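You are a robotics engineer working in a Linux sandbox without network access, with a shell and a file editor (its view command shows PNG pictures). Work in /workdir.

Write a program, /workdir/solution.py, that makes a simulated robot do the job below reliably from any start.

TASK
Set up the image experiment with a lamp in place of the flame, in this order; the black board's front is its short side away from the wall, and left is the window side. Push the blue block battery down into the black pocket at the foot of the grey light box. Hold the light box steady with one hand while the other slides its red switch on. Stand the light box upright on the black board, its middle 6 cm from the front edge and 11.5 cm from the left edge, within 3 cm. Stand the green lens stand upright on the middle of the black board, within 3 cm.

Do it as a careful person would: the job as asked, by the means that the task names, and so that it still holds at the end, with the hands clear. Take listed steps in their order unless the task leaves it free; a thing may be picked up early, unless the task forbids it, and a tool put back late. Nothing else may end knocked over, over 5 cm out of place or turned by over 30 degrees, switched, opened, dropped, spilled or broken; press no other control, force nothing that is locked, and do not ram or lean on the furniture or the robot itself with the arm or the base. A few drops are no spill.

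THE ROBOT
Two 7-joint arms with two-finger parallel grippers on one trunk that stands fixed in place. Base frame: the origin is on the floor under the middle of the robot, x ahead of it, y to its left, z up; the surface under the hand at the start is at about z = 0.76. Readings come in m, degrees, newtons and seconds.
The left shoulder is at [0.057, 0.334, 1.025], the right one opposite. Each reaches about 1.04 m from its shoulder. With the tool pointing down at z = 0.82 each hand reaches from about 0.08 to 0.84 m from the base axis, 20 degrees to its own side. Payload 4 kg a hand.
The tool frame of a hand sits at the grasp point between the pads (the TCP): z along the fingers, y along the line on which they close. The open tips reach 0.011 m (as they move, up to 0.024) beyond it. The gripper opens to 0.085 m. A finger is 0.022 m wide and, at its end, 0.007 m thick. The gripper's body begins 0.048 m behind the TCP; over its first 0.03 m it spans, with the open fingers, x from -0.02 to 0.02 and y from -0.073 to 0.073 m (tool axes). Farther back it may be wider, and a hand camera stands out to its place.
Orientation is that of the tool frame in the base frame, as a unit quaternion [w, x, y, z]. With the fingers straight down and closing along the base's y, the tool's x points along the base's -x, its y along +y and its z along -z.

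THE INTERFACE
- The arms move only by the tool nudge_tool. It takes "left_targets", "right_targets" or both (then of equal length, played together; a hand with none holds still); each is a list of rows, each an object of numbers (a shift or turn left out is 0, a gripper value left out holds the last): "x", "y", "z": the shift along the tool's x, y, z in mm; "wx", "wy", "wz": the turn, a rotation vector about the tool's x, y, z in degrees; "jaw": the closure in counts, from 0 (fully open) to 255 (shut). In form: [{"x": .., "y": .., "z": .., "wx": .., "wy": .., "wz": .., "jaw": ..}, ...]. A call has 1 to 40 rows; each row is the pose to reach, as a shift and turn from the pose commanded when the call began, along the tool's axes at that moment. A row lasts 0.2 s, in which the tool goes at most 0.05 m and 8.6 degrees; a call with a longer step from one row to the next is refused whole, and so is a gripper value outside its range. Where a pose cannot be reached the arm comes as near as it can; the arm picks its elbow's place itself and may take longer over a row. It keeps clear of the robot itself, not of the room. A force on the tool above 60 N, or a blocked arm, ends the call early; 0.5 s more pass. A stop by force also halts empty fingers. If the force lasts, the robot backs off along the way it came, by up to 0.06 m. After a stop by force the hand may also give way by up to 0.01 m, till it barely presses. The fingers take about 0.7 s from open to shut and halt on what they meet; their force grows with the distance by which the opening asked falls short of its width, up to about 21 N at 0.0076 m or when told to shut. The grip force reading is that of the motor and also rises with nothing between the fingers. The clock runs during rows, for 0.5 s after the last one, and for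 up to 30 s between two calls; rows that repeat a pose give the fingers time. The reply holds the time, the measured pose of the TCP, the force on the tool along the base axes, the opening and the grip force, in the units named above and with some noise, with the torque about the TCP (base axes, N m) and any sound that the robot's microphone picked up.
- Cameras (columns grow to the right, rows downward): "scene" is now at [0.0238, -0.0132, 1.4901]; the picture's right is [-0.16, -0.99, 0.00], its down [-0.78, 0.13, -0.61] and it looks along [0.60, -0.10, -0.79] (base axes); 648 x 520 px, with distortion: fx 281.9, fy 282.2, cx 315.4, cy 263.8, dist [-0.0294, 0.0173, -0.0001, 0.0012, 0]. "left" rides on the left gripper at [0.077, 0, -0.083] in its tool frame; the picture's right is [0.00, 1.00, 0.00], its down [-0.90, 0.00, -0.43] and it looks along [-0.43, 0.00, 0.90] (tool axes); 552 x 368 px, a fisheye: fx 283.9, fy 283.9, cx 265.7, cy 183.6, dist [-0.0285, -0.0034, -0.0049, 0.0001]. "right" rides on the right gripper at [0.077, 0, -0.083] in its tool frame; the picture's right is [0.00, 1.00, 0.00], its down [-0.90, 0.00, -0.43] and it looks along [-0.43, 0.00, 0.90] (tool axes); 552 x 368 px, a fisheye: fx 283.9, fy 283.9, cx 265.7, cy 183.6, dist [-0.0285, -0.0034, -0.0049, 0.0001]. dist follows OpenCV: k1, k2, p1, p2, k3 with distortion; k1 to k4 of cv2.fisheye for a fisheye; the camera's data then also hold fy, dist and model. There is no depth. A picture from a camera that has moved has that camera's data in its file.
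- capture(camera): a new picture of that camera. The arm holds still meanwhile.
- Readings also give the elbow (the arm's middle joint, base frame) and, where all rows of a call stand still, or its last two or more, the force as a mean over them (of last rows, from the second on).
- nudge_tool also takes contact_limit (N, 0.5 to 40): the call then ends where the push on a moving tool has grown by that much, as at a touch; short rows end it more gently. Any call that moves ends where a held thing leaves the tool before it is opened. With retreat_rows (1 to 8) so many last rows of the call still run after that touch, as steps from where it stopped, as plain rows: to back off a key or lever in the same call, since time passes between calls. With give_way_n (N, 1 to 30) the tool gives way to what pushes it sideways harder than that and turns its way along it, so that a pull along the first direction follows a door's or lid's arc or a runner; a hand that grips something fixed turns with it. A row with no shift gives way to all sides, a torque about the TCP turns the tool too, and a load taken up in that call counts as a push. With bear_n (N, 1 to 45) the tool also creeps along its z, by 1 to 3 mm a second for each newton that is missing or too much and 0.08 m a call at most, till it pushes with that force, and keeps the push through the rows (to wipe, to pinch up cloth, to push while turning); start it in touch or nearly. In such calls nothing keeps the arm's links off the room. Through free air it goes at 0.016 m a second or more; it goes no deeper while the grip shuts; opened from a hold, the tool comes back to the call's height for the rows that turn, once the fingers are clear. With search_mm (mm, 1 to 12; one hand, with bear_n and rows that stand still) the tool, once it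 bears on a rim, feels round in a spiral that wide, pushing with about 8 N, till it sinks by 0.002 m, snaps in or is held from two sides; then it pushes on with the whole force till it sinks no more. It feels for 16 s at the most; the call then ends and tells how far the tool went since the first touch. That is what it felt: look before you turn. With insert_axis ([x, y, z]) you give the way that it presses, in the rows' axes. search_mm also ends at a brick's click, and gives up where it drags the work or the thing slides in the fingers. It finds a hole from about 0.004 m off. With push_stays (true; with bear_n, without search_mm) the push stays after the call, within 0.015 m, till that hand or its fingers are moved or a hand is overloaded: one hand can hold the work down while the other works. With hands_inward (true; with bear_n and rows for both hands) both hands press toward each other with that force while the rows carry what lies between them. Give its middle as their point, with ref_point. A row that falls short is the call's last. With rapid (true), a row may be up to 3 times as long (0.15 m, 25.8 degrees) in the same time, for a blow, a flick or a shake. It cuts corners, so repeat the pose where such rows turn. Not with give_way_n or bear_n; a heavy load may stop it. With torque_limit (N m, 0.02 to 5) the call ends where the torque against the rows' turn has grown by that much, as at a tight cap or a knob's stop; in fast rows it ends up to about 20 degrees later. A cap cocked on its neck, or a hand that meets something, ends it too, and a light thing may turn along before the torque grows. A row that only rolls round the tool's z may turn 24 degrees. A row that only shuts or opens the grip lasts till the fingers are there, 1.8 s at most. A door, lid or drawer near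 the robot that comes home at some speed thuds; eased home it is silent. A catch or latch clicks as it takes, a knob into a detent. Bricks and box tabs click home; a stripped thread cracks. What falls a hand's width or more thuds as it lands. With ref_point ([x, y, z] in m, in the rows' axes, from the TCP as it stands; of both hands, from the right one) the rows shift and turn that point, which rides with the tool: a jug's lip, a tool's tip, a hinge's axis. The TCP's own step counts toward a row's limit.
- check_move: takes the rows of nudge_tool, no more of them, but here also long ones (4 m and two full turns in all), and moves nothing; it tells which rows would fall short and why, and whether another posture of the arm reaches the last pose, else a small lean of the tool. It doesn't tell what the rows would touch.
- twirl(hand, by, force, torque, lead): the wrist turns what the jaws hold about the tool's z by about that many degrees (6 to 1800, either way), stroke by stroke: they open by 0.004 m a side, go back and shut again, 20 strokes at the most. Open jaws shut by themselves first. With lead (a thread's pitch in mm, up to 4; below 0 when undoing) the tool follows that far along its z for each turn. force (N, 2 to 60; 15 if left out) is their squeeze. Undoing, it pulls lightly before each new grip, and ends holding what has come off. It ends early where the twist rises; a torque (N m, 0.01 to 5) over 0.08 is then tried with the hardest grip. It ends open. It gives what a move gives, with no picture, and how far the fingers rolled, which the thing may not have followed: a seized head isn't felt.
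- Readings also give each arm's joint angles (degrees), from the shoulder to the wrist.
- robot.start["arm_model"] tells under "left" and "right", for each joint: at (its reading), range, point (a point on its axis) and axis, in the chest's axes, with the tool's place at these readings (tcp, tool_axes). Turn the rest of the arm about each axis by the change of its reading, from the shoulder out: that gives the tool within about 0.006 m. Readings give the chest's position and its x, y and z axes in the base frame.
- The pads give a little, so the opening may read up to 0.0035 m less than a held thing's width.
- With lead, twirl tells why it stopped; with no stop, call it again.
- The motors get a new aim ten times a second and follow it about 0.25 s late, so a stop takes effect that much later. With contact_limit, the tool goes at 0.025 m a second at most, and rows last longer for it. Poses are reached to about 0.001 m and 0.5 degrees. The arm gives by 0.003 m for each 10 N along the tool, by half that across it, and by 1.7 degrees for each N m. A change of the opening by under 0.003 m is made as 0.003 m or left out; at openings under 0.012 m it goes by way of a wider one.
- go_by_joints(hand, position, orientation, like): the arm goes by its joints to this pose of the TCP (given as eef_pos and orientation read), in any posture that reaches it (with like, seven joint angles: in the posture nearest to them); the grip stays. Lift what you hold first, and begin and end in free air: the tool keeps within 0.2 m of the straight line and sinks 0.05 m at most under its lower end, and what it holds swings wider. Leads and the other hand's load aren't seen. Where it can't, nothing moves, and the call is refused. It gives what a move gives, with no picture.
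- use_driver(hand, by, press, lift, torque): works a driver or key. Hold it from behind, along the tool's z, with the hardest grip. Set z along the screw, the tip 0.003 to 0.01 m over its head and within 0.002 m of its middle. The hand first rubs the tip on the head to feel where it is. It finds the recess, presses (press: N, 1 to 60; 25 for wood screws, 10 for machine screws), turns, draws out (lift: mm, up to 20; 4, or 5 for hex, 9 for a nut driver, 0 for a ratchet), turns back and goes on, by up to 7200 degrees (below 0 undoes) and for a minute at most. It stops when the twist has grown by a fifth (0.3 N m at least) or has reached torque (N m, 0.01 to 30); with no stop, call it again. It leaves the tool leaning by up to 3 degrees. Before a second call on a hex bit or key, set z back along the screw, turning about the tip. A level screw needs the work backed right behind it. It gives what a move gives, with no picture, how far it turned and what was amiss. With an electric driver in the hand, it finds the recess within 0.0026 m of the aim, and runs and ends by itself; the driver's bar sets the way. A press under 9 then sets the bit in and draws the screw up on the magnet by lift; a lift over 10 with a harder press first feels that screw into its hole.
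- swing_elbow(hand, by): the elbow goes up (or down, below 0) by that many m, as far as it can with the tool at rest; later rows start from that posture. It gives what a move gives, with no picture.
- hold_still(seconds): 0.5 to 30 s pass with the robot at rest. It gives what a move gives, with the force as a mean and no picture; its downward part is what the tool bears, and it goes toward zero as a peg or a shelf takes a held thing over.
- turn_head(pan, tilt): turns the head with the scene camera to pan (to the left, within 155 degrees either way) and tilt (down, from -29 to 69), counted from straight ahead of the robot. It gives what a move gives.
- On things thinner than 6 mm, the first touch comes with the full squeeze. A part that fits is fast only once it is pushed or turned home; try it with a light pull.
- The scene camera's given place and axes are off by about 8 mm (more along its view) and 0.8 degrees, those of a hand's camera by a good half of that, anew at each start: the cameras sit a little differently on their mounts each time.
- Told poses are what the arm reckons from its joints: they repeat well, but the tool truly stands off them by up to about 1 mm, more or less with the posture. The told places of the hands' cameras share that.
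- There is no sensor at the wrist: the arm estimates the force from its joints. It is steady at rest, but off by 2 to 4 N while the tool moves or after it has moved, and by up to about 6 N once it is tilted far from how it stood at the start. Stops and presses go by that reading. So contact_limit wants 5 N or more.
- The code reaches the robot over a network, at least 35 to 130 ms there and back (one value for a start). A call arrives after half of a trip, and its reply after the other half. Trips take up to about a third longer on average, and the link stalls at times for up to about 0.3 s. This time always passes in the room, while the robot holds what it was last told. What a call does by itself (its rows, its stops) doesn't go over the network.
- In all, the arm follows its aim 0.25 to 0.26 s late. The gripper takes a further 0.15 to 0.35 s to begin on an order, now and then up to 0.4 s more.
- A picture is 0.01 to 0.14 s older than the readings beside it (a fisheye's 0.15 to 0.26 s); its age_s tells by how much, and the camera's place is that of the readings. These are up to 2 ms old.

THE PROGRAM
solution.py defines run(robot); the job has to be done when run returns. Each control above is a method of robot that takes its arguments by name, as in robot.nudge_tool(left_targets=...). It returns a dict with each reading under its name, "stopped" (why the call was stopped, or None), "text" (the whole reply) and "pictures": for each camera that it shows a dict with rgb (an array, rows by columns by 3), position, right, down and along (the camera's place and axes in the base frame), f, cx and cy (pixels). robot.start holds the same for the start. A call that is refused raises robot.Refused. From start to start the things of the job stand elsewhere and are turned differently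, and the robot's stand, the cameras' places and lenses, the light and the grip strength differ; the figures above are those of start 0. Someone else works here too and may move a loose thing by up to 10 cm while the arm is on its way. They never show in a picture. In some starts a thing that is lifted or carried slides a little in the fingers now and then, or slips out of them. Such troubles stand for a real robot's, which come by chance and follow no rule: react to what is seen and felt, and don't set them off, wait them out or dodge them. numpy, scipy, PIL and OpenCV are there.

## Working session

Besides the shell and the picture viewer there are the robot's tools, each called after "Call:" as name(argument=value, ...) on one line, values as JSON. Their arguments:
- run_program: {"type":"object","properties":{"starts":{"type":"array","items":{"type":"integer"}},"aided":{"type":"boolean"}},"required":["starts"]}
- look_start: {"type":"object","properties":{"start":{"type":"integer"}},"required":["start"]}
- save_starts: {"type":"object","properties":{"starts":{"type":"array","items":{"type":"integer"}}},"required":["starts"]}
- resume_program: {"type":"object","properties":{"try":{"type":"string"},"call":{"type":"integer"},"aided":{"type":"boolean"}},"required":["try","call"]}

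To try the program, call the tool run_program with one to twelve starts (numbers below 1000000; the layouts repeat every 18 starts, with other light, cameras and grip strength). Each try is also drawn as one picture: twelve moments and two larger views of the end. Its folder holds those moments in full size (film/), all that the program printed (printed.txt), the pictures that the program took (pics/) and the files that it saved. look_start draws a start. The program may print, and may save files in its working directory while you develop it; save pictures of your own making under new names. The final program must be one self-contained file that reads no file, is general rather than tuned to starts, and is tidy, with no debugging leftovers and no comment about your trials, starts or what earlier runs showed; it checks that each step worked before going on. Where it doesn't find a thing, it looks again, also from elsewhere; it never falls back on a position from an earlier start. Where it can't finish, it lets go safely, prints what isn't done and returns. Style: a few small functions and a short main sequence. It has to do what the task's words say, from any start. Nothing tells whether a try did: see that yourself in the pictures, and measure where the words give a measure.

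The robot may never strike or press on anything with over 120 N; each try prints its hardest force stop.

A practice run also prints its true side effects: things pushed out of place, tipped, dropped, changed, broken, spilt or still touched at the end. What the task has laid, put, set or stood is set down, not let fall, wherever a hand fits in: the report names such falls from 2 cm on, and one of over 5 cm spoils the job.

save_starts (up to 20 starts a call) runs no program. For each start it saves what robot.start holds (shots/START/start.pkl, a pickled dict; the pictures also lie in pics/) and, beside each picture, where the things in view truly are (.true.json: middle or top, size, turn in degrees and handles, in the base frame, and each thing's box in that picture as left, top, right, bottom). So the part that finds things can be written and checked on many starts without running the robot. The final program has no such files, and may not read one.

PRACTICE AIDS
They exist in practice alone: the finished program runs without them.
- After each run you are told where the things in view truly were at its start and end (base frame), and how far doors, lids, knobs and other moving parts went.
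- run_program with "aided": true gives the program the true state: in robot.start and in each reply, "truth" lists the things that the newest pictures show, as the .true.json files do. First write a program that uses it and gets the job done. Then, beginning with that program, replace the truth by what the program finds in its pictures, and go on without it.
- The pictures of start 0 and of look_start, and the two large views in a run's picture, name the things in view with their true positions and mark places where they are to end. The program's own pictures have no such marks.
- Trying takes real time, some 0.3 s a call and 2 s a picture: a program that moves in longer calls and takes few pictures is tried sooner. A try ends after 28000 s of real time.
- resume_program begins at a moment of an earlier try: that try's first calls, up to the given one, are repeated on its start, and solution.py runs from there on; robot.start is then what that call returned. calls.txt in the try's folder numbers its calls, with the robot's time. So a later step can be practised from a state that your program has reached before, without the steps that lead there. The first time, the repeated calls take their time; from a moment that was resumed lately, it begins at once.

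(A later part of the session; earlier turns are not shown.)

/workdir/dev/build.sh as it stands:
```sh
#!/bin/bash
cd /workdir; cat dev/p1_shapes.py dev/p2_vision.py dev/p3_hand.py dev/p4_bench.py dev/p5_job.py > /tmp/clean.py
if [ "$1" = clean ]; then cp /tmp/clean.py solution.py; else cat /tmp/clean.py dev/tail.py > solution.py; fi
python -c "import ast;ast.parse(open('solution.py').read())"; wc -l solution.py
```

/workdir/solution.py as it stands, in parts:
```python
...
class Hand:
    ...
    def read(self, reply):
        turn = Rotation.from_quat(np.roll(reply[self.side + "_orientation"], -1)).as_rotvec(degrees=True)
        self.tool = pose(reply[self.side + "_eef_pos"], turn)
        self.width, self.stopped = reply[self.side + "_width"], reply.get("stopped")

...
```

```bash
cd /workdir; cat dev/p2_vision.py
```

```text
# ---------------------------------------------------------------- seeing

Fit = namedtuple("Fit", "pose quality edges")
Edges = namedtuple("Edges", "points pixels normals weights share")
# How far a fit may shift and turn a pose; SWUNG is in the tool's axes.
RESTING = np.diag([0.02, 0.02, 0, 0, 0, 15])
LEANING = np.diag([0.02, 0.02, 0.004, 8, 8, 15])
SWUNG = np.diag([0.005, 0.003, 0.005, 1.5, 8, 1.5])


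class View:
    """One picture of a hand's fisheye camera, with the table's white scaled to 1.

    `mount` corrects the camera's told pose. The `grippers`, as (pose, parts), and the `things`,
    with their poses as they become known, hide what is behind them.
    """

    def __init__(self, picture, mount, grippers, things):
        axes = np.c_[picture["right"], picture["down"], picture["along"]]
        self.told = pose(picture["position"], rotation_vector(axes))
        self.camera, self.grippers, self.things = self.told @ mount, grippers, things
        self.focal = np.array([picture["f"], picture["fy"]])
        self.centre = np.array([picture["cx"], picture["cy"]])
        self.bend = np.r_[np.array(picture["dist"])[::-1], 1]
        image = cv2.GaussianBlur(np.float32(picture["rgb"]), (0, 0), 0.7)
        level = image.min(2)
        self.image = image / np.median(image[level >= np.percentile(level, 65)], axis=0)

    @property
    def eye(self):
        return self.camera[:3, 3]

    def project(self, points, camera=None):
        local = apply(np.linalg.inv(self.camera if camera is None else camera), points)
        off = np.linalg.norm(local[..., :2], axis=-1, keepdims=True) + 1e-12
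        angle = np.arctan2(off, local[..., 2:])
        return self.centre + self.focal * local[..., :2] / off * angle * np.polyval(self.bend, angle ** 2)

    def on_level(self, pixel, height):
        """Where a pixel's ray meets the level plane at that height."""
        off = (pixel - self.centre) / self.focal
        angle = radius = np.linalg.norm(off) + 1e-12
        for _ in range(5):
            angle = radius / np.polyval(self.bend, angle ** 2)
        ray = self.camera[:3, :3] @ np.r_[off / radius * np.sin(angle), np.cos(angle)]
        return self.eye + ray * (height - self.eye[2]) / min(ray[2], -1e-3)

    def scale(self, point):
        """Pixels per metre at that point."""
        return self.focal[0] / np.linalg.norm(point - self.eye)

    def colours(self, pixels):
        grid = np.float32(pixels).reshape(-1, pixels.shape[-2], 2)
        found = cv2.remap(self.image, grid, None, cv2.INTER_LINEAR, borderMode=cv2.BORDER_REPLICATE)
        return found.reshape(*pixels.shape[:-1], 3)

    def shows(self, thing, points):
        """Which of a thing's points are in the picture and not behind something else."""
        pixels = self.project(points)
        seen = ((pixels > 3) & (pixels < np.array(self.image.shape[1::-1]) - 4)).all(1)
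        seen &= np.linalg.norm(pixels - self.centre, axis=1) < 0.93 * self.focal[0]
        others = [(at, other.parts) for other, at in self.things.items() if other not in (thing, BOARD)]
        for at, parts in self.grippers + others:
            eye, local = (apply(np.linalg.inv(at), p) for p in (self.eye, points))
            seen &= ~np.any([part.hides(eye, local) for part in parts], 0)
        return seen

    def outline(self, thing, at):
        """The outline in view: points, pixels, outward normals, tones, and its share of the whole."""
        points, directions, tones = thing.outline(apply(np.linalg.inv(at), self.eye))
        keep = self.shows(thing, apply(at, points))
        pixels, ahead = (self.project(apply(at, points[keep] + d)) for d in (0, 1e-4 * directions[keep]))
        share = keep.mean() if keep.sum() > max(12, 0.3 * len(keep)) else 0
        return points[keep], pixels, unit(ahead - pixels)[:, ::-1] * (1, -1), tones[keep], share


def solve(residuals, x, tolerance):
    """Robust least squares, from x on, for parameters that are expected within 1 of zero."""
    for _ in range(3):
        r = residuals(x)
        slope = np.array([(residuals(x + e) - r) / 1e-3 for e in 1e-3 * np.eye(len(x))])
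        weighted = slope / (tolerance ** 2 + r ** 2)
        x = x - np.linalg.solve(weighted @ slope.T + np.eye(len(x)), weighted @ r + x)
    return x


def find_edges(view, thing, at, reach):
    """The picture's edges within reach (pixels) of the thing's outline; None if too little shows."""
    points, pixels, normals, tones, share = view.outline(thing, at)
    if not share:
        return None
    steps = np.arange(-reach - 1.5, reach + 1.51, 0.5)
    profile = view.colours(pixels[:, None] + normals[:, None] * steps[:, None])
    drop = thing.contrast(profile[:, :-4] - profile[:, 4:], tones[:, None])
    before, here, after, steps = drop[:, :-2], drop[:, 1:-1], drop[:, 2:], steps[3:-3]
    peaks = here * ((here >= before) & (here >= after))
    best = np.arange(len(points)), np.argmax(np.tanh(peaks / 0.2) * np.exp(-(steps / reach) ** 2), 1)
    bulge = np.maximum(2 * here - before - after, 1e-6)[best]
    offsets = steps[best[1]] + np.clip(0.25 * (after - before)[best] / bulge, -0.5, 0.5)
    pixels = pixels + normals * offsets[:, None]
    too_pale = (tones[:, 0] < 0) * np.clip((view.colours(pixels - 2 * normals)[:, 0] - 0.6) / 0.15, 0, 1)
    return Edges(points, pixels, normals, (1 - too_pale) * np.clip((peaks[best] - 0.02) / 0.035, 0, 1), share)


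def misses(view, edges, at, camera=None):
    """How far (pixels) the outline at that pose lies from the edges that were found."""
    return ((view.project(apply(at, edges.points), camera) - edges.pixels) * edges.normals).sum(1)


def refine(view, thing, guess, leeway):
    """Pull a guessed pose onto the picture's edges. Quality is the share of the outline that fits."""
    x, scale = np.zeros(6), view.scale(apply(guess, thing.middle))
    for reach in np.geomspace(max(5, 0.05 * thing.size * scale), 2, 4).round():
        edges = find_edges(view, thing, altered(guess, leeway @ x), reach)
        if edges is None:
            return Fit(guess, 0, None)
        x = solve(lambda y: edges.weights * misses(view, edges, altered(guess, leeway @ y)), x, reach / 4)
    at, tolerance = altered(guess, leeway @ x), max(0.7, 0.0006 * scale)
    return Fit(at, np.mean(edges.weights * np.exp(-0.5 * (misses(view, edges, at) / tolerance) ** 2)), edges)


def strict_fit(view, thing, guess):
    """How well a pose fits as it is, but for a very small shift across the view."""
    leeway = np.zeros((6, 6))
    leeway[:3, :2] = 0.001 * view.camera[:3, :2]
    fit = refine(view, thing, guess, leeway)
    return fit._replace(quality=fit.quality - (np.linalg.norm((fit.pose - guess)[:3, 3]) / 0.006) ** 2)


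def best_shift(view, thing, at):
    """The outline's contrast at its best small shift across the view, and the pose so shifted."""
    _, pixels, normals, tones, share = view.outline(thing, at)
    if not share:
        return 0, at
    middle = apply(at, thing.middle)
    step = max(1.2, view.scale(middle) * thing.size / 40)
    count = max(4, round(0.015 * view.scale(middle) / step))
    shifts = step * np.mgrid[-count:count + 1, -count:count + 1].reshape(2, -1).T
    inside, outside = (view.colours(pixels + shifts[:, None] + s * step * normals) for s in (-1, 1))
    scores = np.sqrt(share) * np.clip(thing.contrast(inside - outside, tones) / 0.2, -0.5, 1).mean(1)
    moved = view.on_level(view.project(middle) + shifts[scores.argmax()], middle[2])
    return scores.max(), pose(moved - middle) @ at


def best_of(fits):
    return max(fits, key=lambda fit: fit.quality, default=Fit(None, 0, None))


def best_fit(view, thing, guesses, leeway):
    """The best fit among the most promising guesses; one that is largely hidden counts for less."""
    ranked = sorted((best_shift(view, thing, at) for at in guesses), key=lambda pair: -pair[0])
    fits = [refine(view, thing, at, leeway) for score, at in ranked[:5] if score > 0.15]
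    return best_of(fit._replace(quality=fit.quality * min(1, 0.2 + fit.edges.share)) for fit in fits if fit.edges)


def patches(view, thing):
    """Pixels at the middle of patches that have the colour and about the size of a thing's mark."""
    tint, found = thing.mark.tint(*view.image.transpose(2, 0, 1)), []
    for level in (0.3, 0.2, 0.11):
        mask = cv2.morphologyEx(np.uint8(tint > level), cv2.MORPH_CLOSE, np.ones((3, 3)))
        _, _, stats, middles = cv2.connectedComponentsWithStats(mask)
        for area, pixel in zip(stats[1:, 4], middles[1:]):
            place, nearest = (view.on_level(pixel, TABLE + 0.02 + z) for z in (0, thing.mark.place[2]))
            scale = view.scale(place)
            if (area > 5 and thing.size * scale > 30 and 0.2 < area / scale ** 2 / thing.mark.area < 5
                    and 0.1 < place[0] < 1.1 and abs(place[1]) < 0.6 and view.shows(thing, nearest[None])[0]
                    and all(np.linalg.norm(pixel - other) > 0.007 * scale for other in found)):
                found.append(pixel)
    return found


def guesses_at(view, thing, pixel, rest, floor):
    """Poses all round, in one way of resting on the floor, that put the thing's mark on that pixel."""
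    for yaw in range(0, 360, 12):
        at = pose(turn=(0, 0, yaw)) @ rest
        mark = apply(at, thing.mark.place)
        height = floor(view.on_level(pixel, TABLE + mark[2])) + mark[2]
        yield pose(view.on_level(pixel, height) - mark) @ at


def board_guesses():
    for x, y, yaw in itertools.product(np.arange(0.6, 1, 0.07), np.arange(-0.28, 0.3, 0.07), range(-24, 25, 8)):
        yield pose((x, y, TABLE), (0, 0, yaw))


def surface(view, thing, at, xs, ys, zs):
    """The colours at a grid of points (mm) in a thing's frame, or None if they aren't all in view."""
    points = apply(at, np.array(list(itertools.product(xs, ys, zs))) / 1000)
    return view.colours(view.project(points)) if view.shows(thing, points).all() else None


def plus_lead(view, at):
    """How much more the battery's + end looks like a + than its - end does; 0 if it can't be read."""
    eye = apply(np.linalg.inv(at), view.eye)
    xs = np.add.outer((-8.2, 8.2), np.linspace(-2.4, 2.4, 13)).ravel()
    colours = surface(view, BATTERY, at, xs, [np.copysign(8.8, eye[1])], np.linspace(14.6, 19, 12))
    if colours is None or abs(unit(eye)[1]) / np.linalg.norm(eye) < 2.8:
        return 0
    signs = colours.mean(1).reshape(2, 13, 12)
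    rows = signs / np.percentile(signs, 85, axis=1, keepdims=True)
    stroke = (1 - rows.mean(2)).max(1)
    return stroke[0] - stroke[1] if np.ptp(stroke) > 0.05 else 0


def best_mount(views, edges, thing, guess):
    """The camera's mounting error that makes several views of a resting thing agree, and the thing's pose."""
    leeway, x = np.array([0.005, 0.005, 0.008, 0.5, 0.5, 0.5]), np.zeros(12)

    def unpack(y):
        return pose(*np.split(leeway * y[:6], 2)), altered(guess, RESTING @ y[6:])

    def residuals(y):
        mount, at = unpack(y)
        return np.concatenate([e.weights * misses(v, e, at, v.told @ mount) for v, e in zip(views, edges)])

    for tolerance in (6, 3, 1.5, 0.7, 0.5):
        x = solve(residuals, x, tolerance)
        for view in views:
            view.camera = view.told @ unpack(x)[0]
        edges = [find_edges(view, thing, unpack(x)[1], 2 + tolerance // 2) or e for view, e in zip(views, edges)]
    return unpack(x)
```

```bash
cd /workdir; cat dev/p3_hand.py dev/p4_bench.py
```

```text
# ---------------------------------------------------------------- moving

HIGH = 0.99  # a tool at this height is clear of everything on the table


def stance(place, heading, pitch, roll=0):
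    """A tool pose. With no heading and pitch the fingers point down and the camera is toward the robot."""
    return pose(place, (0, 0, heading)) @ pose(turn=(roll, 0, 0)) @ pose(turn=(0, 180 - pitch, 0))


def at_least(tool, height):
    return raised(tool, max(0, height - tool[2, 3]))


class Hand:
    """One arm with its gripper and camera."""

    def __init__(self, robot, side, sign):
        self.robot, self.side, self.sign = robot, side, sign
        self.shoulder = np.array([0.057, 0.334 * sign, 1.025])
        self.home = stance((0.32, 0.4 * sign, 1.05), 180, 0)
        self.mount = np.eye(4)
        self.read(robot.start)

    def read(self, reply):
        turn = Rotation.from_quat(np.roll(reply[self.side + "_orientation"], -1)).as_rotvec(degrees=True)
        self.tool = pose(reply[self.side + "_eef_pos"], turn)
        self.width, self.stopped = reply[self.side + "_width"], reply.get("stopped")

    def easy_heading(self, place):
        """The heading at which the wrist is in the middle of its range."""
        return azimuth(place - self.shoulder) + 180 * self.sign

    def coordinates(self, tool):
        """x, y, z, heading, pitch and roll, with the heading counted as the wrist has to turn."""
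        heading, roll, tilt = Rotation.from_matrix(tool[:3, :3]).as_euler("ZXY", degrees=True)
        easy = self.easy_heading(tool[:3, 3])
        return np.r_[tool[:3, 3], easy + wrap(heading - easy), wrap(180 - tilt), roll]

    def strain(self, tool):
        """A cost that grows as a pose, or the way up from it, nears the arm's limits."""
        heading, pitch = self.coordinates(tool)[3:5]
        wrist, raised_wrist = (apply(t, -0.31 * UP) for t in (tool, at_least(tool, HIGH)))
        stretch, raised_stretch = (np.linalg.norm(w - self.shoulder) for w in (wrist, raised_wrist))
        excess = [(stretch - 0.65) / 0.006, (raised_stretch - 0.68) / 0.005, (0.3 - stretch) / 0.005,
                  (0.15 - wrist[0]) / 0.004, (abs(pitch) - 55) / 1.5,
                  (abs(heading - self.easy_heading(tool[:3, 3])) - 130) / 4]
        return np.sum(np.maximum(excess, 0) ** 2)

    def way(self, start, end, step, turn=7):
        """Poses from after the start up to the end, at most a step and a turn apart."""
        first, last = self.coordinates(start), self.coordinates(end)
        count = int(max(np.linalg.norm((last - first)[:3]) / step, np.linalg.norm((last - first)[3:]) / turn))
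        return [stance(c[:3], *c[3:]) for c in np.linspace(first, last, count + 2)[1:]]

    def follow(self, tools, **options):
        """Go through the poses, till something stops the arm."""
        for k in range(0, len(tools), 20):
            steps = [between(self.tool, tool) for tool in tools[k:k + 20]]
            rows = [dict(zip(("x", "y", "z", "wx", "wy", "wz"),
                             np.r_[1000 * step[:3, 3], rotation_vector(step)].tolist())) for step in steps]
            self.read(self.robot.nudge_tool(**{self.side + "_targets": rows}, **options))
            if self.stopped or not close(self.tool, tools[:k + 20][-1], 0.01, 1.5):
                return

    def confirm(self, tool):
        if not close(self.tool, tool, 0.004, 3):
            raise Trouble(f"the {self.side} hand didn't arrive ({self.stopped or 'out of reach'})")

    def move(self, tool, step=0.035, **options):
        self.follow(self.way(self.tool, tool, step), **options)
        self.confirm(tool)

    def feel(self, tool, force):
        """Creep toward a pose till the push has grown by that force."""
        self.follow(self.way(self.tool, tool, 0.001), contact_limit=force)

    def jaws(self, width):
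        counts = int(np.clip(round(255 * (1 - width / 0.085)), 0, 255))
        self.read(self.robot.nudge_tool(**{self.side + "_targets": [{"jaw": counts}]}))

    def rise(self):
        if self.tool[2, 3] < HIGH - 0.05:
            self.follow(self.way(self.tool, at_least(self.tool, HIGH), 0.03))

    def cross(self, tool):
        """Go up, and across to above a pose, with the arm in its natural posture."""
        self.rise()
        *place, heading, pitch, roll = self.coordinates(at_least(tool, HIGH))
        above = min((stance(place, heading, p, roll) for p in (np.clip(pitch, -40, 40), pitch)), key=self.strain)
        twist = heading - self.easy_heading(above[:3, 3])
        like = [-self.sign * azimuth(above[:3, 3] - self.shoulder), 20, 0, 90, 0, 60, -self.sign * twist]
        try:
            self.read(self.robot.go_by_joints(
                hand=self.side, position=above[:3, 3].tolist(), like=np.array(like).tolist(),
                orientation=np.roll(Rotation.from_matrix(above[:3, :3]).as_quat(), 1).tolist()))
        except self.robot.Refused:
            self.follow(self.way(self.tool, above, 0.035))

    def travel(self, tool):
        """Go to a pose in free air, or as near to it as the arm comes."""
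        self.cross(tool)
        if not close(self.tool, tool, 0.003, 2):
            self.follow(self.way(self.tool, tool, 0.035))

    def park(self):
        if not close(self.tool, self.home, 0.02, 10):
            self.cross(self.home)

    def picture(self):
        """A picture taken once the arm has come to rest."""
        self.read(self.robot.hold_still(seconds=0.5))
        return self.robot.capture(camera=self.side)["pictures"][self.side]


# ---------------------------------------------------------------- finding things

FAIR, SURE, CERTAIN = 0.42, 0.62, 0.8  # qualities of a fit
EYE, GAZE = np.array([0.077, 0, -0.083]), np.array([-0.34, 0, 0.94])  # the camera, in the tool frame
# Points on the table that things are sought round, and the heading that each is looked at with.
LOOKOUTS = [((0.36, 0), 200), ((0.5, 0.2), 300), ((0.55, -0.25), 60), ((0.75, -0.05), 180),
            ((0.35, 0.15), 240), ((0.35, -0.2), 120), ((0.55, 0), 340)]
# The wrist's twist, the pitch and the distance of the views that a camera is calibrated with.
ROUND_VIEWS = [(125, 20, 0.26), (60, -20, 0.22), (0, -40, 0.32), (-60, 0, 0.22), (-125, 10, 0.24)]


class Eyes:
    """The two hands as carriers of cameras, and where the things were last seen (`at`)."""

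    def __init__(self, robot):
        self.left, self.right = self.hands = Hand(robot, "left", 1), Hand(robot, "right", -1)
        self.at, self.view = {}, None
        self.dice, self.failures = np.random.default_rng(0), 0

    def other(self, hand):
        return self.left if hand is self.right else self.right

    def whim(self):
        """A random cost, so that what failed repeatedly is tried in another way."""
        return self.dice.uniform(0, 8 * min(4, max(0, self.failures - 1)))

    def floor(self, points, margin=0.0):
        """The height of what lies under each point: the table or, within the margin, the board."""
        local = apply(np.linalg.inv(self.at.get(BOARD, pose((9, 0, 0)))), points)
        return TABLE + BOARD_CORNER[2] * (np.abs(local[..., :2]) < BOARD_CORNER[:2] + margin).all(-1)

    def headroom(self, points, margin=0.0):
        return (points[:, 2] - self.floor(points, margin)).min()

    def look(self, hand):
        picture = hand.picture()
        self.view = View(picture, hand.mount, [(each.tool, gripper(each.width)) for each in self.hands], self.at)
        return self.view

    def look_at(self, hand, target, distance, headings, pitch=20):
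        """Look at a point, from as near one of the headings and that pitch as the arm comes with ease."""
        def cost(h, p, tool):
            eye = apply(tool, EYE)
            hidden = sum(part.hides(*(apply(np.linalg.inv(at), q) for q in (eye, target[None])))[0]
                         for thing, at in self.at.items() for part in thing.parts[:1]
                         if thing is not BOARD and np.linalg.norm((at[:3, 3] - target)[:2]) > 0.04)
            amiss = 0.5 * np.abs(wrap(h - np.array(headings))).min() + 0.3 * abs(p - pitch)
            return hand.strain(tool) + 50 * hidden + amiss + 0.02 * abs(wrap(h - now)) + self.whim()

        now = hand.coordinates(hand.tool)[3]
        options = [(h, p, at_least(stance(target, h, p) @ pose(-EYE - distance * GAZE), HIGH - 0.045))
                   for h in range(0, 360, 20) for p in range(-50, 31, 10)]
        self.other(hand).park()
        hand.travel(min(options, key=lambda option: cost(*option))[2])
        return self.look(hand)

    def guesses(self, thing):
        """Groups of poses that a thing may have in the newest view."""
        if thing is BOARD:
            return [board_guesses()]
        return [guesses_at(self.view, thing, pixel, rest, self.floor)
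                for pixel in patches(self.view, thing) for rest in thing.rests]

    def settled(self, thing, at):
        """The nearest pose in which the thing rests flat."""
        up = at[:3, :3] @ max((rest[2, :3] for rest in thing.rests), key=lambda rest_up: rest_up @ at[2, :3])
        level = altered(at, np.r_[0, 0, 0, Rotation.align_vectors(UP, up)[0].as_rotvec(degrees=True)])
        return thing.grounded(level, TABLE if thing is BOARD else self.floor(apply(at, thing.middle)))

    def note(self, thing, at):
        """Keep a fitted pose. The battery's ends are told apart by its signs, else by how it lay before."""
        lead = (plus_lead(self.view, at) or between(self.at.get(thing, at), at)[0, 0]) if thing is BATTERY else 1
        self.at[thing] = at @ pose(turn=(0, 0, 180 * (lead < 0)))

    def spot(self, thing):
        """Seek a thing in the newest view: where it was, then anywhere, then also leaning on something."""
        view, last = self.view, [self.at[thing]] if thing in self.at else []
        fit = best_fit(view, thing, [self.settled(thing, at) for at in last], RESTING)
        if fit.quality < CERTAIN:
            fits = [best_fit(view, thing, group, RESTING) for group in self.guesses(thing)]
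            fit = best_of([fit] + [other for other in fits if other.quality > fit.quality + 0.05])
        if fit.quality < SURE and thing is not BOARD:
            fits = [best_fit(view, thing, group, LEANING) for group in [last, *self.guesses(thing)]]
            fit = best_of([fit] + [other for other in fits if other.quality > max(SURE, fit.quality + 0.15)
                                   and abs(self.headroom(apply(other.pose, thing.cloud))) < 0.08 * thing.size])
        if fit.quality > FAIR:
            self.note(thing, fit.pose)
        return fit.quality > FAIR

    def find(self, thing, sides=(1, -1)):
        """A thing's pose from a close look at a broad side; if it is gone, it is sought all over the table."""
        lookouts = iter(LOOKOUTS)
        for _ in range(2 * len(LOOKOUTS)):
            last = self.at.get(thing)
            if last is None:
                place, heading = next(lookouts, LOOKOUTS[0])
                self.look_at(self.right, np.r_[place, TABLE], 0.38, [heading], 0)
                self.spot(thing)
                continue
            facing = [azimuth(side * last[:3, 1]) for side in sides]
            self.look_at(self.right, apply(last, thing.middle), 0.22 + 0.45 * thing.size,
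                         range(0, 360, 20) if thing is BOARD or abs(last[2, 1]) > 0.7 else facing)
            if not self.spot(thing):
                del self.at[thing]
            elif close(last, self.at[thing], 0.03, 360) and abs(between(last, self.at[thing])[1, 1]) > 0.85:
                return self.at[thing]
        raise Trouble(f"the {thing.name} can't be found")

    def survey(self, things):
        """Find these things again, with one look over the table if that will do."""
        self.look_at(self.right, np.array([0.55, -0.04, TABLE]), 0.45, [0], 0)
        for thing in [thing for thing in things if not self.spot(thing)]:
            self.find(thing)

    def track(self, hand, thing):
        """Refit a thing from where the hand is; it has to be about where it was."""
        last = self.at[thing]
        view = self.look(hand)
        fit = best_of([refine(view, thing, last, RESTING), best_fit(view, thing, [last], RESTING)])
        if fit.quality > FAIR:
            self.note(thing, fit.pose)
        if fit.quality <= FAIR or not close(last, self.at[thing], 0.02, 20):
            raise Trouble(f"the {thing.name} isn't as it was last seen")
        return self.at[thing]

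    def calibrate(self, hand, thing):
        """Work out how the hand's camera sits on its mount, from views all round a thing."""
        guess, views, fits = self.settled(thing, self.at[thing]), [], []
        middle = apply(guess, thing.cloud.mean(0))
        for twist, pitch, distance in ROUND_VIEWS[::-hand.sign]:
            views.append(self.look_at(hand, middle, distance, [hand.easy_heading(middle) + twist], pitch))
            fits.append(best_of(best_fit(views[-1], thing, [altered(guess, np.r_[shift, 0, 0, 0, 0])], LEANING)
                                for shift in 0.008 * np.array([(0, 0), (1, 1), (1, -1), (-1, 1), (-1, -1)])))
            if fits[-1].quality < FAIR:
                raise Trouble(f"the {thing.name} isn't as it was last seen")
        mount, at = best_mount(views, [fit.edges for fit in fits], thing, guess)
        checks = [refine(view, thing, at, RESTING) for view in views]
        if not all(fit.quality > FAIR and close(fit.pose, at, 0.004, 4) for fit in checks):
            raise Trouble(f"the views of the {thing.name} don't agree")
        hand.mount, self.at[thing] = mount, at


# ---------------------------------------------------------------- handling things

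# A thing in a hand: the tool's pose in the thing's frame, and the thing's width between the jaws.
Hold = namedtuple("Hold", "hand thing grasp width")
SKIM = 0.016  # things are carried this low, so that a slip does no harm
JAW_ROOM = 0.025


def gap(parts, at, points):
    local = apply(np.linalg.inv(at), points)
    return min(part.distance(local).min() for part in parts)


def crowding(parts, at, points):
    """A cost that grows as the parts come near the points."""
    return (400 * max(0, 0.025 - gap(parts, at, points))) ** 2


def slid_pose(view, thing, at, tool, earlier_tool):
    """A held thing's pose if it has clearly slid or swung since the tool had the earlier pose; else None."""
    kept, held = strict_fit(view, thing, at).quality, between(tool, at)
    if kept > 0.72:
        return None
    downs = -unit(np.unique(np.linspace(earlier_tool[2, :3], tool[2, :3], 3).round(1), axis=0))
    fit = best_of(strict_fit(view, thing, tool @ pose(sunk * down) @ held)
                  for down in downs for sunk in np.arange(0.007, 0.029, 0.003))
    if fit.quality > max(kept + 0.12, SURE):
        return fit.pose
    if kept > 0.55:
        return None
    guesses = [raised(tool @ pose(turn=(0, swing, 0)) @ held, -sunk)
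               for sunk in np.arange(0, 0.03, 0.005) for swing in (0, -15, 15)]
    fit = best_of(refine(view, thing, guess, np.kron(np.eye(2), tool[:3, :3]) @ SWUNG) for guess in guesses)
    return fit.pose if fit.quality > max(kept + 0.15, 0.72) and not close(fit.pose, at, 0.004, 5) else None


def cheapest_path(end, cost):
    """The cheapest nodes from (0, 0, 0) to the end; the third number of a node never falls."""
    queue, seen = [(0, 0, [(0, 0, 0)])], set()
    while True:
        _, spent, path = heapq.heappop(queue)
        if path[-1] == end:
            return path[1:]
        if path[-1] not in seen and path[-1][2] <= end[2]:
            seen.add(path[-1])
            spent += cost(path[-1])
            for node in itertools.product(*(range(n - (k < 2), n + 2) for k, n in enumerate(path[-1]))):
                total = spent + math.dist(node, path[-1])
                heapq.heappush(queue, (total + 1.2 * math.dist(node, end), total, path + [node]))


class Bench(Eyes):
    """Picks things up, carries them and sets them down."""

    hold, box = None, BOX

    def others(self, thing):
        """Points on all the things that stand on the table, but this one."""
        return np.vstack([(9, 0, 0)] + [apply(at, other.cloud) for other, at in self.at.items()
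                                        if other not in (thing, BOARD)])

    def grasps(self, thing, goal):
        """Grasps, with their costs and widths, that suit the thing both where it is and at the goal."""
        at, others = self.at[thing], self.others(thing)
        for grip in thing.grips:
            shut, spread = gripper(grip.width), gripper(min(0.085, grip.width + JAW_ROOM)) + CAMERA_AND_WRIST
            corners, line = np.vstack([part.corners for part in shut + CAMERA_AND_WRIST]), at[:3, grip.axis]
            if max(abs(line[2]), abs(goal[2, grip.axis])) > 0.4:
                continue
            for side, pitch in itertools.product((1, -1), range(-55, 56, 5)):
                roll = side * np.degrees(np.arcsin(line[2]))
                aim = between(at, stance(apply(at, grip.height * UP), azimuth(line) - 90 * side, pitch, roll))
                for short in np.arange(0, grip.short + 0.001, 0.002):
                    grasp = aim @ pose(-short * UP)
                    if (min(self.headroom(apply(end @ grasp, corners)) for end in (at, goal)) > 0.002
                            and gap(spread, grasp, thing.cloud) > 0.002):
                        cost = grip.cost + 1000 * short + 0.3 * abs(pitch) + 3 * max(0, pitch - 35)
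                        yield cost + sum(crowding(spread, end @ grasp, others) for end in (at, goal)), grasp, grip.width
                        break

    def plan(self, thing, goals):
        """The cheapest hold, and the one of the goals that it leads to."""
        options = []
        for goal in goals:
            for (cost, grasp, width), hand in itertools.product(self.grasps(thing, goal), self.hands):
                ends = self.at[thing] @ grasp, goal @ grasp
                turn = abs(hand.coordinates(ends[0])[3] - hand.coordinates(ends[1])[3])
                cost += sum(map(hand.strain, ends)) + 0.03 * turn + 5 * (hand is self.left) + self.whim()
                options.append((cost, Hold(hand, thing, grasp, width), goal))
        if not options:
            raise Trouble(f"there is no way to take the {thing.name}")
        return min(options, key=lambda option: option[0])[1:]

    def pick(self, hold):
        """Come down on a thing, looking on the way, and close the jaws on it."""
        hand, thing, grasp, width = hold
        self.other(hand).park()
        hand.travel(raised(self.at[thing] @ grasp, 0.08))
        hand.jaws(width + JAW_ROOM)
        hand.move(raised(self.track(hand, thing) @ grasp, 0.07))
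        hand.move(self.at[thing] @ grasp, 0.005, contact_limit=8)
        if not close(self.track(hand, thing) @ grasp, hand.tool, 0.002, 3):
            hand.move(self.at[thing] @ grasp, 0.003, contact_limit=8)
        hand.jaws(0)
        self.hold = hold._replace(grasp=grasp @ pose(between(self.at[thing] @ grasp, hand.tool)[:3, 3] * (1, 0, 1)))
        if not -0.005 < hand.width - width < 0.003:
            raise Trouble(f"the jaws didn't close on the {thing.name} as they should")

    def check_hold(self, earlier_tool):
        """See that the thing is still in the jaws, and allow for it if it has slid or swung."""
        hand, thing, grasp, width = self.hold
        self.at[thing] = hand.tool @ np.linalg.inv(grasp)
        view = self.look(hand)
        if hand.width < width - 0.007:
            raise Trouble(f"the {thing.name} slipped out")
        slid = slid_pose(view, thing, self.at[thing], hand.tool, earlier_tool)
        if slid is not None:
            self.at[thing], self.hold = slid, self.hold._replace(grasp=between(slid, hand.tool))

    def skimming(self, tool):
        """That tool pose, at the height at which the held thing just clears the table or the board."""
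        cloud = apply(tool @ np.linalg.inv(self.hold.grasp), self.hold.thing.cloud)
        return raised(tool, SKIM - self.headroom(cloud, 0.025))

    def route(self, goal):
        """Tool poses along the roomiest way to the goal that doesn't stray toward the table's edges."""
        hand, thing, grasp, width = self.hold
        first, last = hand.coordinates(hand.tool), hand.coordinates(goal @ grasp)
        parts, others, cell = gripper(width) + CAMERA_AND_WRIST, self.others(thing), 0.014
        end = (*((last - first)[:2] / cell).round(), np.linalg.norm((last - first)[3:]) // 20 + 1)
        low, high = np.minimum(first, last)[:2] - 0.02, np.maximum(first, last)[:2] + 0.06

        def tool_at(node):
            angles = first[3:] + (last - first)[3:] * node[2] / end[2]
            return self.skimming(stance(first[:3] + (cell * node[0], cell * node[1], 0), *angles))

        def cost(node):
            tool = tool_at(node)
            stray = np.r_[0, low - tool[:2, 3], tool[:2, 3] - high].max()
            return (hand.strain(tool) + crowding(parts, tool, others) + (400 * stray) ** 2
                    + crowding(thing.parts, tool @ np.linalg.inv(grasp), others))

        return [tool_at(node) for node in cheapest_path(end, cost)]

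    def carry(self, goal):
        """Carry the held thing low to just above the goal, checking the hold every few centimetres."""
        hand = self.hold.hand
        hand.move(self.skimming(hand.tool), 0.005)
        self.check_hold(hand.tool)
        route = self.route(goal)
        for k in range(0, len(route), 4):
            stops = [hand.tool] + [self.skimming(tool) for tool in route[k:k + 4]]
            hand.follow([tool for leg in zip(stops, stops[1:]) for tool in hand.way(*leg, 0.015)])
            hand.confirm(stops[-1])
            self.check_hold(stops[0])
        hand.move(self.skimming(goal @ self.hold.grasp), 0.005)

    def let_go(self):
        """Set down what is held, right where it is, and lift both hands clear."""
        if self.hold:
            (hand, thing, grasp, width), self.hold = self.hold, None
            self.other(hand).park()
            drop = self.headroom(apply(hand.tool @ np.linalg.inv(grasp), thing.cloud))
            if drop > 0.005 and hand.width > width - 0.007:
                hand.feel(raised(hand.tool, -drop - 0.004), 6)
            self.at[thing] = hand.tool @ np.linalg.inv(grasp)
            hand.jaws(width + JAW_ROOM)
        for hand in self.hands:
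            hand.rise()

    def move(self, thing, goals):
        """Move a thing from where it was last seen to one of the goals."""
        hold, goal = self.plan(thing, goals)
        self.pick(hold)
        self.carry(goal)
        self.let_go()
```

```bash
cd /workdir; cat dev/p5_job.py
```

```text
# ---------------------------------------------------------------- the job

TURNING_SPOT = np.array([0.36, -0.03, TABLE])
WORKING_SPOT = np.array([0.42, 0.13, TABLE])
ELBOW_ROOM = [block((-90, 130), (-55, 55), (0, 130))]
SQUARE_TURNS = Rotation.create_group("O").as_matrix()
# Tool poses in the light box's frame.
PUSHING = stance((0, -0.0448, 0.057), 90, 35)
STEADYING = stance((-0.035, 0, 0.08), 0, 50)
SLIDING = stance((-0.008, 0.003, 0.143), 90, 0)
# The battery in the light box's frame, before it goes over the pocket.
BESIDE = pose((0.06, -0.055, 0)) @ SEAT
# How far above its seat the battery stands on the pocket's rim, and is carried over the rim.
ON_RIM, OVER_RIM = 0.022, 0.04
# Offsets (m) at which the battery feels for the pocket, in the light box's frame.
PROBES = sorted(((0.002 * i, 0.0015 * k, 0) for i in range(-2, 3) for k in range(-2, 3)), key=np.linalg.norm)[:17]
# Places on the board, 6 cm from its front and 11.5 cm from its left edge for the light box.
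BOX_PLACES = [pose(BOARD_CORNER * (-1, 1, 1) + (0.066, -0.115, 0), (0, 0, -90))]
LENS_PLACES = [pose(BOARD_CORNER[2] * UP, (0, 0, yaw)) for yaw in (-90, 90)]


def roomy(bench, thing, spot):
    """A spot on the table, shifted sideways if other things leave no room to work there."""
    others = bench.others(thing)
    return spot + min(((0, y, 0) for y in (0, -0.04, 0.04, -0.08, 0.08, -0.12)),
                      key=lambda y: crowding(ELBOW_ROOM, pose(spot + y), others) + 300 * abs(y[1]))


def squared(thing, at, turn, spot):
    """The thing turned, squared up to the base's axes, and laid on the table at a spot."""
    turned = (pose(turn=turn) @ at)[:3, :3]
    square = pose(turn=rotation_vector(max(SQUARE_TURNS, key=lambda axes: (axes * turned).sum())))
    return thing.grounded(pose(spot - apply(square, thing.middle)) @ square, TABLE)


def line_up(bench, thing, axis, heading):
    """Bring a thing to the turning spot with an axis toward a heading; True if it lay so already."""
    at = bench.at[thing]
    goal = squared(thing, at, (0, 0, heading - azimuth(at[:3, axis])), roomy(bench, thing, TURNING_SPOT))
    if close(at, goal, 0.045, 12):
        return True
    bench.move(thing, [goal])
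    return False


def tip(bench, thing):
    """Give a thing a quarter turn that brings its top toward the robot."""
    bench.move(thing, [squared(thing, bench.at[thing], (0, -90, 0), roomy(bench, thing, TURNING_SPOT))])


def stand(bench, thing, find_goals, distance, angle):
    """Move a thing, standing it up if it has fallen, till it is seen to stand at one of the goals."""
    for _ in range(6):
        goals, at = find_goals(), bench.find(thing)
        if at[2, 2] > 0.995 and any(close(at, goal, distance, angle) for goal in goals):
            return
        if at[2, 2] > 0.8:
            bench.move(thing, goals)
        elif line_up(bench, thing, 2, 0):
            tip(bench, thing)
    raise Trouble(f"the {thing.name} doesn't stay where it is put")


def turn_battery_over(bench):
    """Tip the battery till its studs point down, or will after the quarter turn on the way to the pocket."""
    for _ in range(10):
        at = bench.find(BATTERY)
        if close(at, bench.at[bench.box] @ BESIDE, 0.02, 12):
            return
        if line_up(bench, BATTERY, *((0, -90) if abs(at[2, 0]) < 0.7 else (1, 0))):
            if min(at[0, 2], at[2, 2]) < -0.8:
                return
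            tip(bench, BATTERY)
    raise Trouble("the battery doesn't stay as it is turned")


def bring_box_near(bench):
    """Stand the light box where both hands reach it, with its pocket toward the robot."""
    stand(bench, bench.box, lambda: [pose(roomy(bench, bench.box, WORKING_SPOT), (0, 0, -90))], 0.045, 12)


def battery_hold(bench):
    return Hold(bench.right, BATTERY, between(SEAT, PUSHING), BATTERY.grips[0].width)


def fetch_battery(bench):
    """Hold the battery studs down beside the pocket, in a grip that hasn't slid."""
    hand = bench.right
    turn_battery_over(bench)
    bring_box_near(bench)
    bench.pick(battery_hold(bench))
    grasp, beside = bench.hold.grasp, bench.at[bench.box] @ BESIDE
    bench.carry(beside)
    if bench.hold.grasp is grasp:
        hand.move(raised(beside @ grasp, OVER_RIM), 0.006)
        bench.track(hand, bench.box)
        bench.check_hold(hand.tool)
    if bench.hold.grasp is not grasp:
        raise Trouble("the battery has slid in the fingers")


def put_battery_back(bench):
    """Lift the held battery off the pocket and set it down beside it."""
    hand, beside = bench.right, bench.at[bench.box] @ BESIDE
    above = raised(beside @ bench.hold.grasp, OVER_RIM)
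    hand.move(at_least(hand.tool, above[2, 3]), 0.006)
    hand.move(above, 0.006)
    bench.carry(beside)
    bench.let_go()


def clear_rim(bench):
    """Take the battery off the pocket's rim; its outline is faint there, so the hand goes by the box's."""
    bench.pick(battery_hold(bench)._replace(thing=bench.box, grasp=raised(PUSHING, ON_RIM)))
    bench.hold = battery_hold(bench)
    put_battery_back(bench)


def push_into_pocket(bench):
    """Lower the held battery at one offset after another till it enters, then push it home and let go."""
    hand, _, grasp, width = bench.hold
    box = bench.at[bench.box]
    for offset in PROBES:
        home = box @ pose(offset) @ SEAT @ grasp
        hand.move(at_least(hand.tool, home[2, 3] + OVER_RIM), 0.006)
        hand.move(raised(home, OVER_RIM), 0.006, contact_limit=10)
        hand.feel(raised(home, 0.012), 6)
        if hand.width < width - 0.007:
            raise Trouble("the battery slipped out")
        if hand.tool[2, 3] < home[2, 3] + ON_RIM - 0.004:
            hand.feel(raised(home, -0.007), 16)
            if hand.tool[2, 3] > home[2, 3] + 0.014:
                break
            return bench.let_go()
    put_battery_back(bench)
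    raise Trouble("the battery doesn't enter the pocket")


def battery_place(bench):
    """Where the battery shows: it fills the pocket's black mouth, and from the rim it covers the signs above."""
    box = bench.find(bench.box, sides=[1])
    signs, mouth = (surface(bench.view, BATTERY, box, *grid) for grid in (
        [(-3, 0, 3), [-17], (58, 60, 62)], [range(-10, 11, 5), range(-32, -19, 3), [29]]))
    if signs is None or mouth is None or between(box, bench.view.camera)[1, 3] > -0.08:
        return "elsewhere"
    if np.median(blueness(*signs.T)) > 0.14:
        return "on the rim"
    return "in" if np.percentile(blueness(*mouth.T), 75) > 0.14 else "elsewhere"


def calibrate_cameras(bench):
    bench.find(LENS)
    bench.calibrate(bench.right, LENS)
    bench.find(BOX)
    bench.calibrate(bench.left, BOX)


def insert_battery(bench):
    place = battery_place(bench)
    if place == "on the rim":
        clear_rim(bench)
    if place != "in":
        fetch_battery(bench)
        push_into_pocket(bench)
        if battery_place(bench) != "in":
            raise Trouble("the battery isn't seen in the pocket")
    bench.at.pop(BATTERY, None)


def switch_is_on(bench):
    """Whether the newest view shows red at the ON end of the switch's way, and none at the OFF end."""
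    ends = [surface(bench.view, BOX, bench.at[BOX], [x], (1, 3, 5), [127]) for x in (-11, 11)]
    if any(colours is None for colours in ends):
        raise Trouble("the switch can't be seen")
    off, on = (redness(*colours.T).mean() for colours in ends)
    return on > 0.15 and on > off + 0.1


def slide_switch(bench):
    """The left hand holds the light box by its side while a finger of the right pushes the switch."""
    right = bench.right
    bench.pick(Hold(bench.left, BOX, STEADYING, BOX.grips[1].width))
    right.travel(raised(bench.at[BOX] @ SLIDING, 0.05))
    right.jaws(0.03)
    box = bench.track(right, BOX)
    right.move(raised(box @ SLIDING, 0.03))
    right.move(box @ SLIDING, 0.005, contact_limit=8)
    right.feel(box @ pose((0.03, 0, 0)) @ SLIDING, 12)
    right.move(pose(-0.005 * box[:3, 0]) @ right.tool)
    bench.let_go()


def arrow_glows(bench):
    box = bench.at[BOX]
    view = bench.look_at(bench.left, apply(box, BOX.middle), 0.24, [azimuth(-box[:3, 1])])
    colours = surface(view, BOX, box, range(-9, 10, 2), [15.7], range(78, 104, 2))
    return colours is not None and np.percentile(colours.mean(1), 95) > 1


def switch_on(bench):
    bring_box_near(bench)
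    if not switch_is_on(bench):
        slide_switch(bench)
        bench.find(BOX)
        if not switch_is_on(bench):
            raise Trouble("the switch didn't move")
    if not arrow_glows(bench):
        print("The switch is on, but the lamp isn't seen to glow.")
    bench.box, bench.at[LIT_BOX] = LIT_BOX, bench.at.pop(BOX)


def stand_on_board(bench, thing, places):
    stand(bench, thing, lambda: [board @ place for board in [bench.find(BOARD)] for place in places], 0.013, 12)


def place_box(bench):
    stand_on_board(bench, LIT_BOX, BOX_PLACES)


def place_lens(bench):
    stand_on_board(bench, LENS, LENS_PLACES)


def check_all(bench):
    """Go over the work once more, and put right what has been upset."""
    insert_battery(bench)
    place_box(bench)
    place_lens(bench)


def persist(bench, step):
    """Look over the table and take a step, again and again if need be; True once it has worked."""
    for bench.failures in range(12):
        try:
            bench.survey([BOARD, bench.box, LENS, OTHER_LENS])
            step(bench)
            return True
        except (Trouble, bench.right.robot.Refused) as trouble:
            print(f"Taking it up again: {trouble}.")
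            bench.let_go()
    return False


STEPS = [("find the things", calibrate_cameras),
         ("push the battery into the pocket", insert_battery),
         ("slide the switch on", switch_on),
         ("stand the light box on the board", place_box),
         ("stand the green lens stand on the board", place_lens),
         ("see that everything is still in its place", check_all)]


def run(robot):
    bench = Bench(robot)
    for done, (_, step) in enumerate(STEPS):
        if not persist(bench, step):
            print("Not done:", "; ".join(words for words, _ in STEPS[done:]))
            break
    for hand in bench.hands:
        hand.park()
```

```bash
cd /workdir; dev/build.sh clean; python -m pyflakes solution.py 2>&1 | head; python - <<'E'
import ast,re
s=open('/workdir/solution.py').read()
t=ast.parse(s)
names=set()
for n in ast.walk(t):
    if isinstance(n,(ast.FunctionDef,ast.ClassDef)): names.add(n.name)
for n in t.body:
    if isinstance(n,ast.Assign):
        for x in ast.walk(n):
            if isinstance(x,ast.Name) and isinstance(x.ctx,ast.Store): names.add(x.id)
for n in sorted(names):
    c=len(re.findall(r'\b'+n+r'\b',s))
    if c<2: print('unused',n)
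print([w for w in ('open(','truth','pickle','imwrite','np.save','np.load') if w in s])
E
tail -12 solution.py; cp solution.py dev/candidate1.py
```

```text
1170 solution.py
python3.13: No module named pyflakes
unused run
[]
         ("stand the green lens stand on the board", place_lens),
         ("see that everything is still in its place", check_all)]


def run(robot):
    bench = Bench(robot)
    for done, (_, step) in enumerate(STEPS):
        if not persist(bench, step):
            print("Not done:", "; ".join(words for words, _ in STEPS[done:]))
            break
    for hand in bench.hands:
        hand.park()
```

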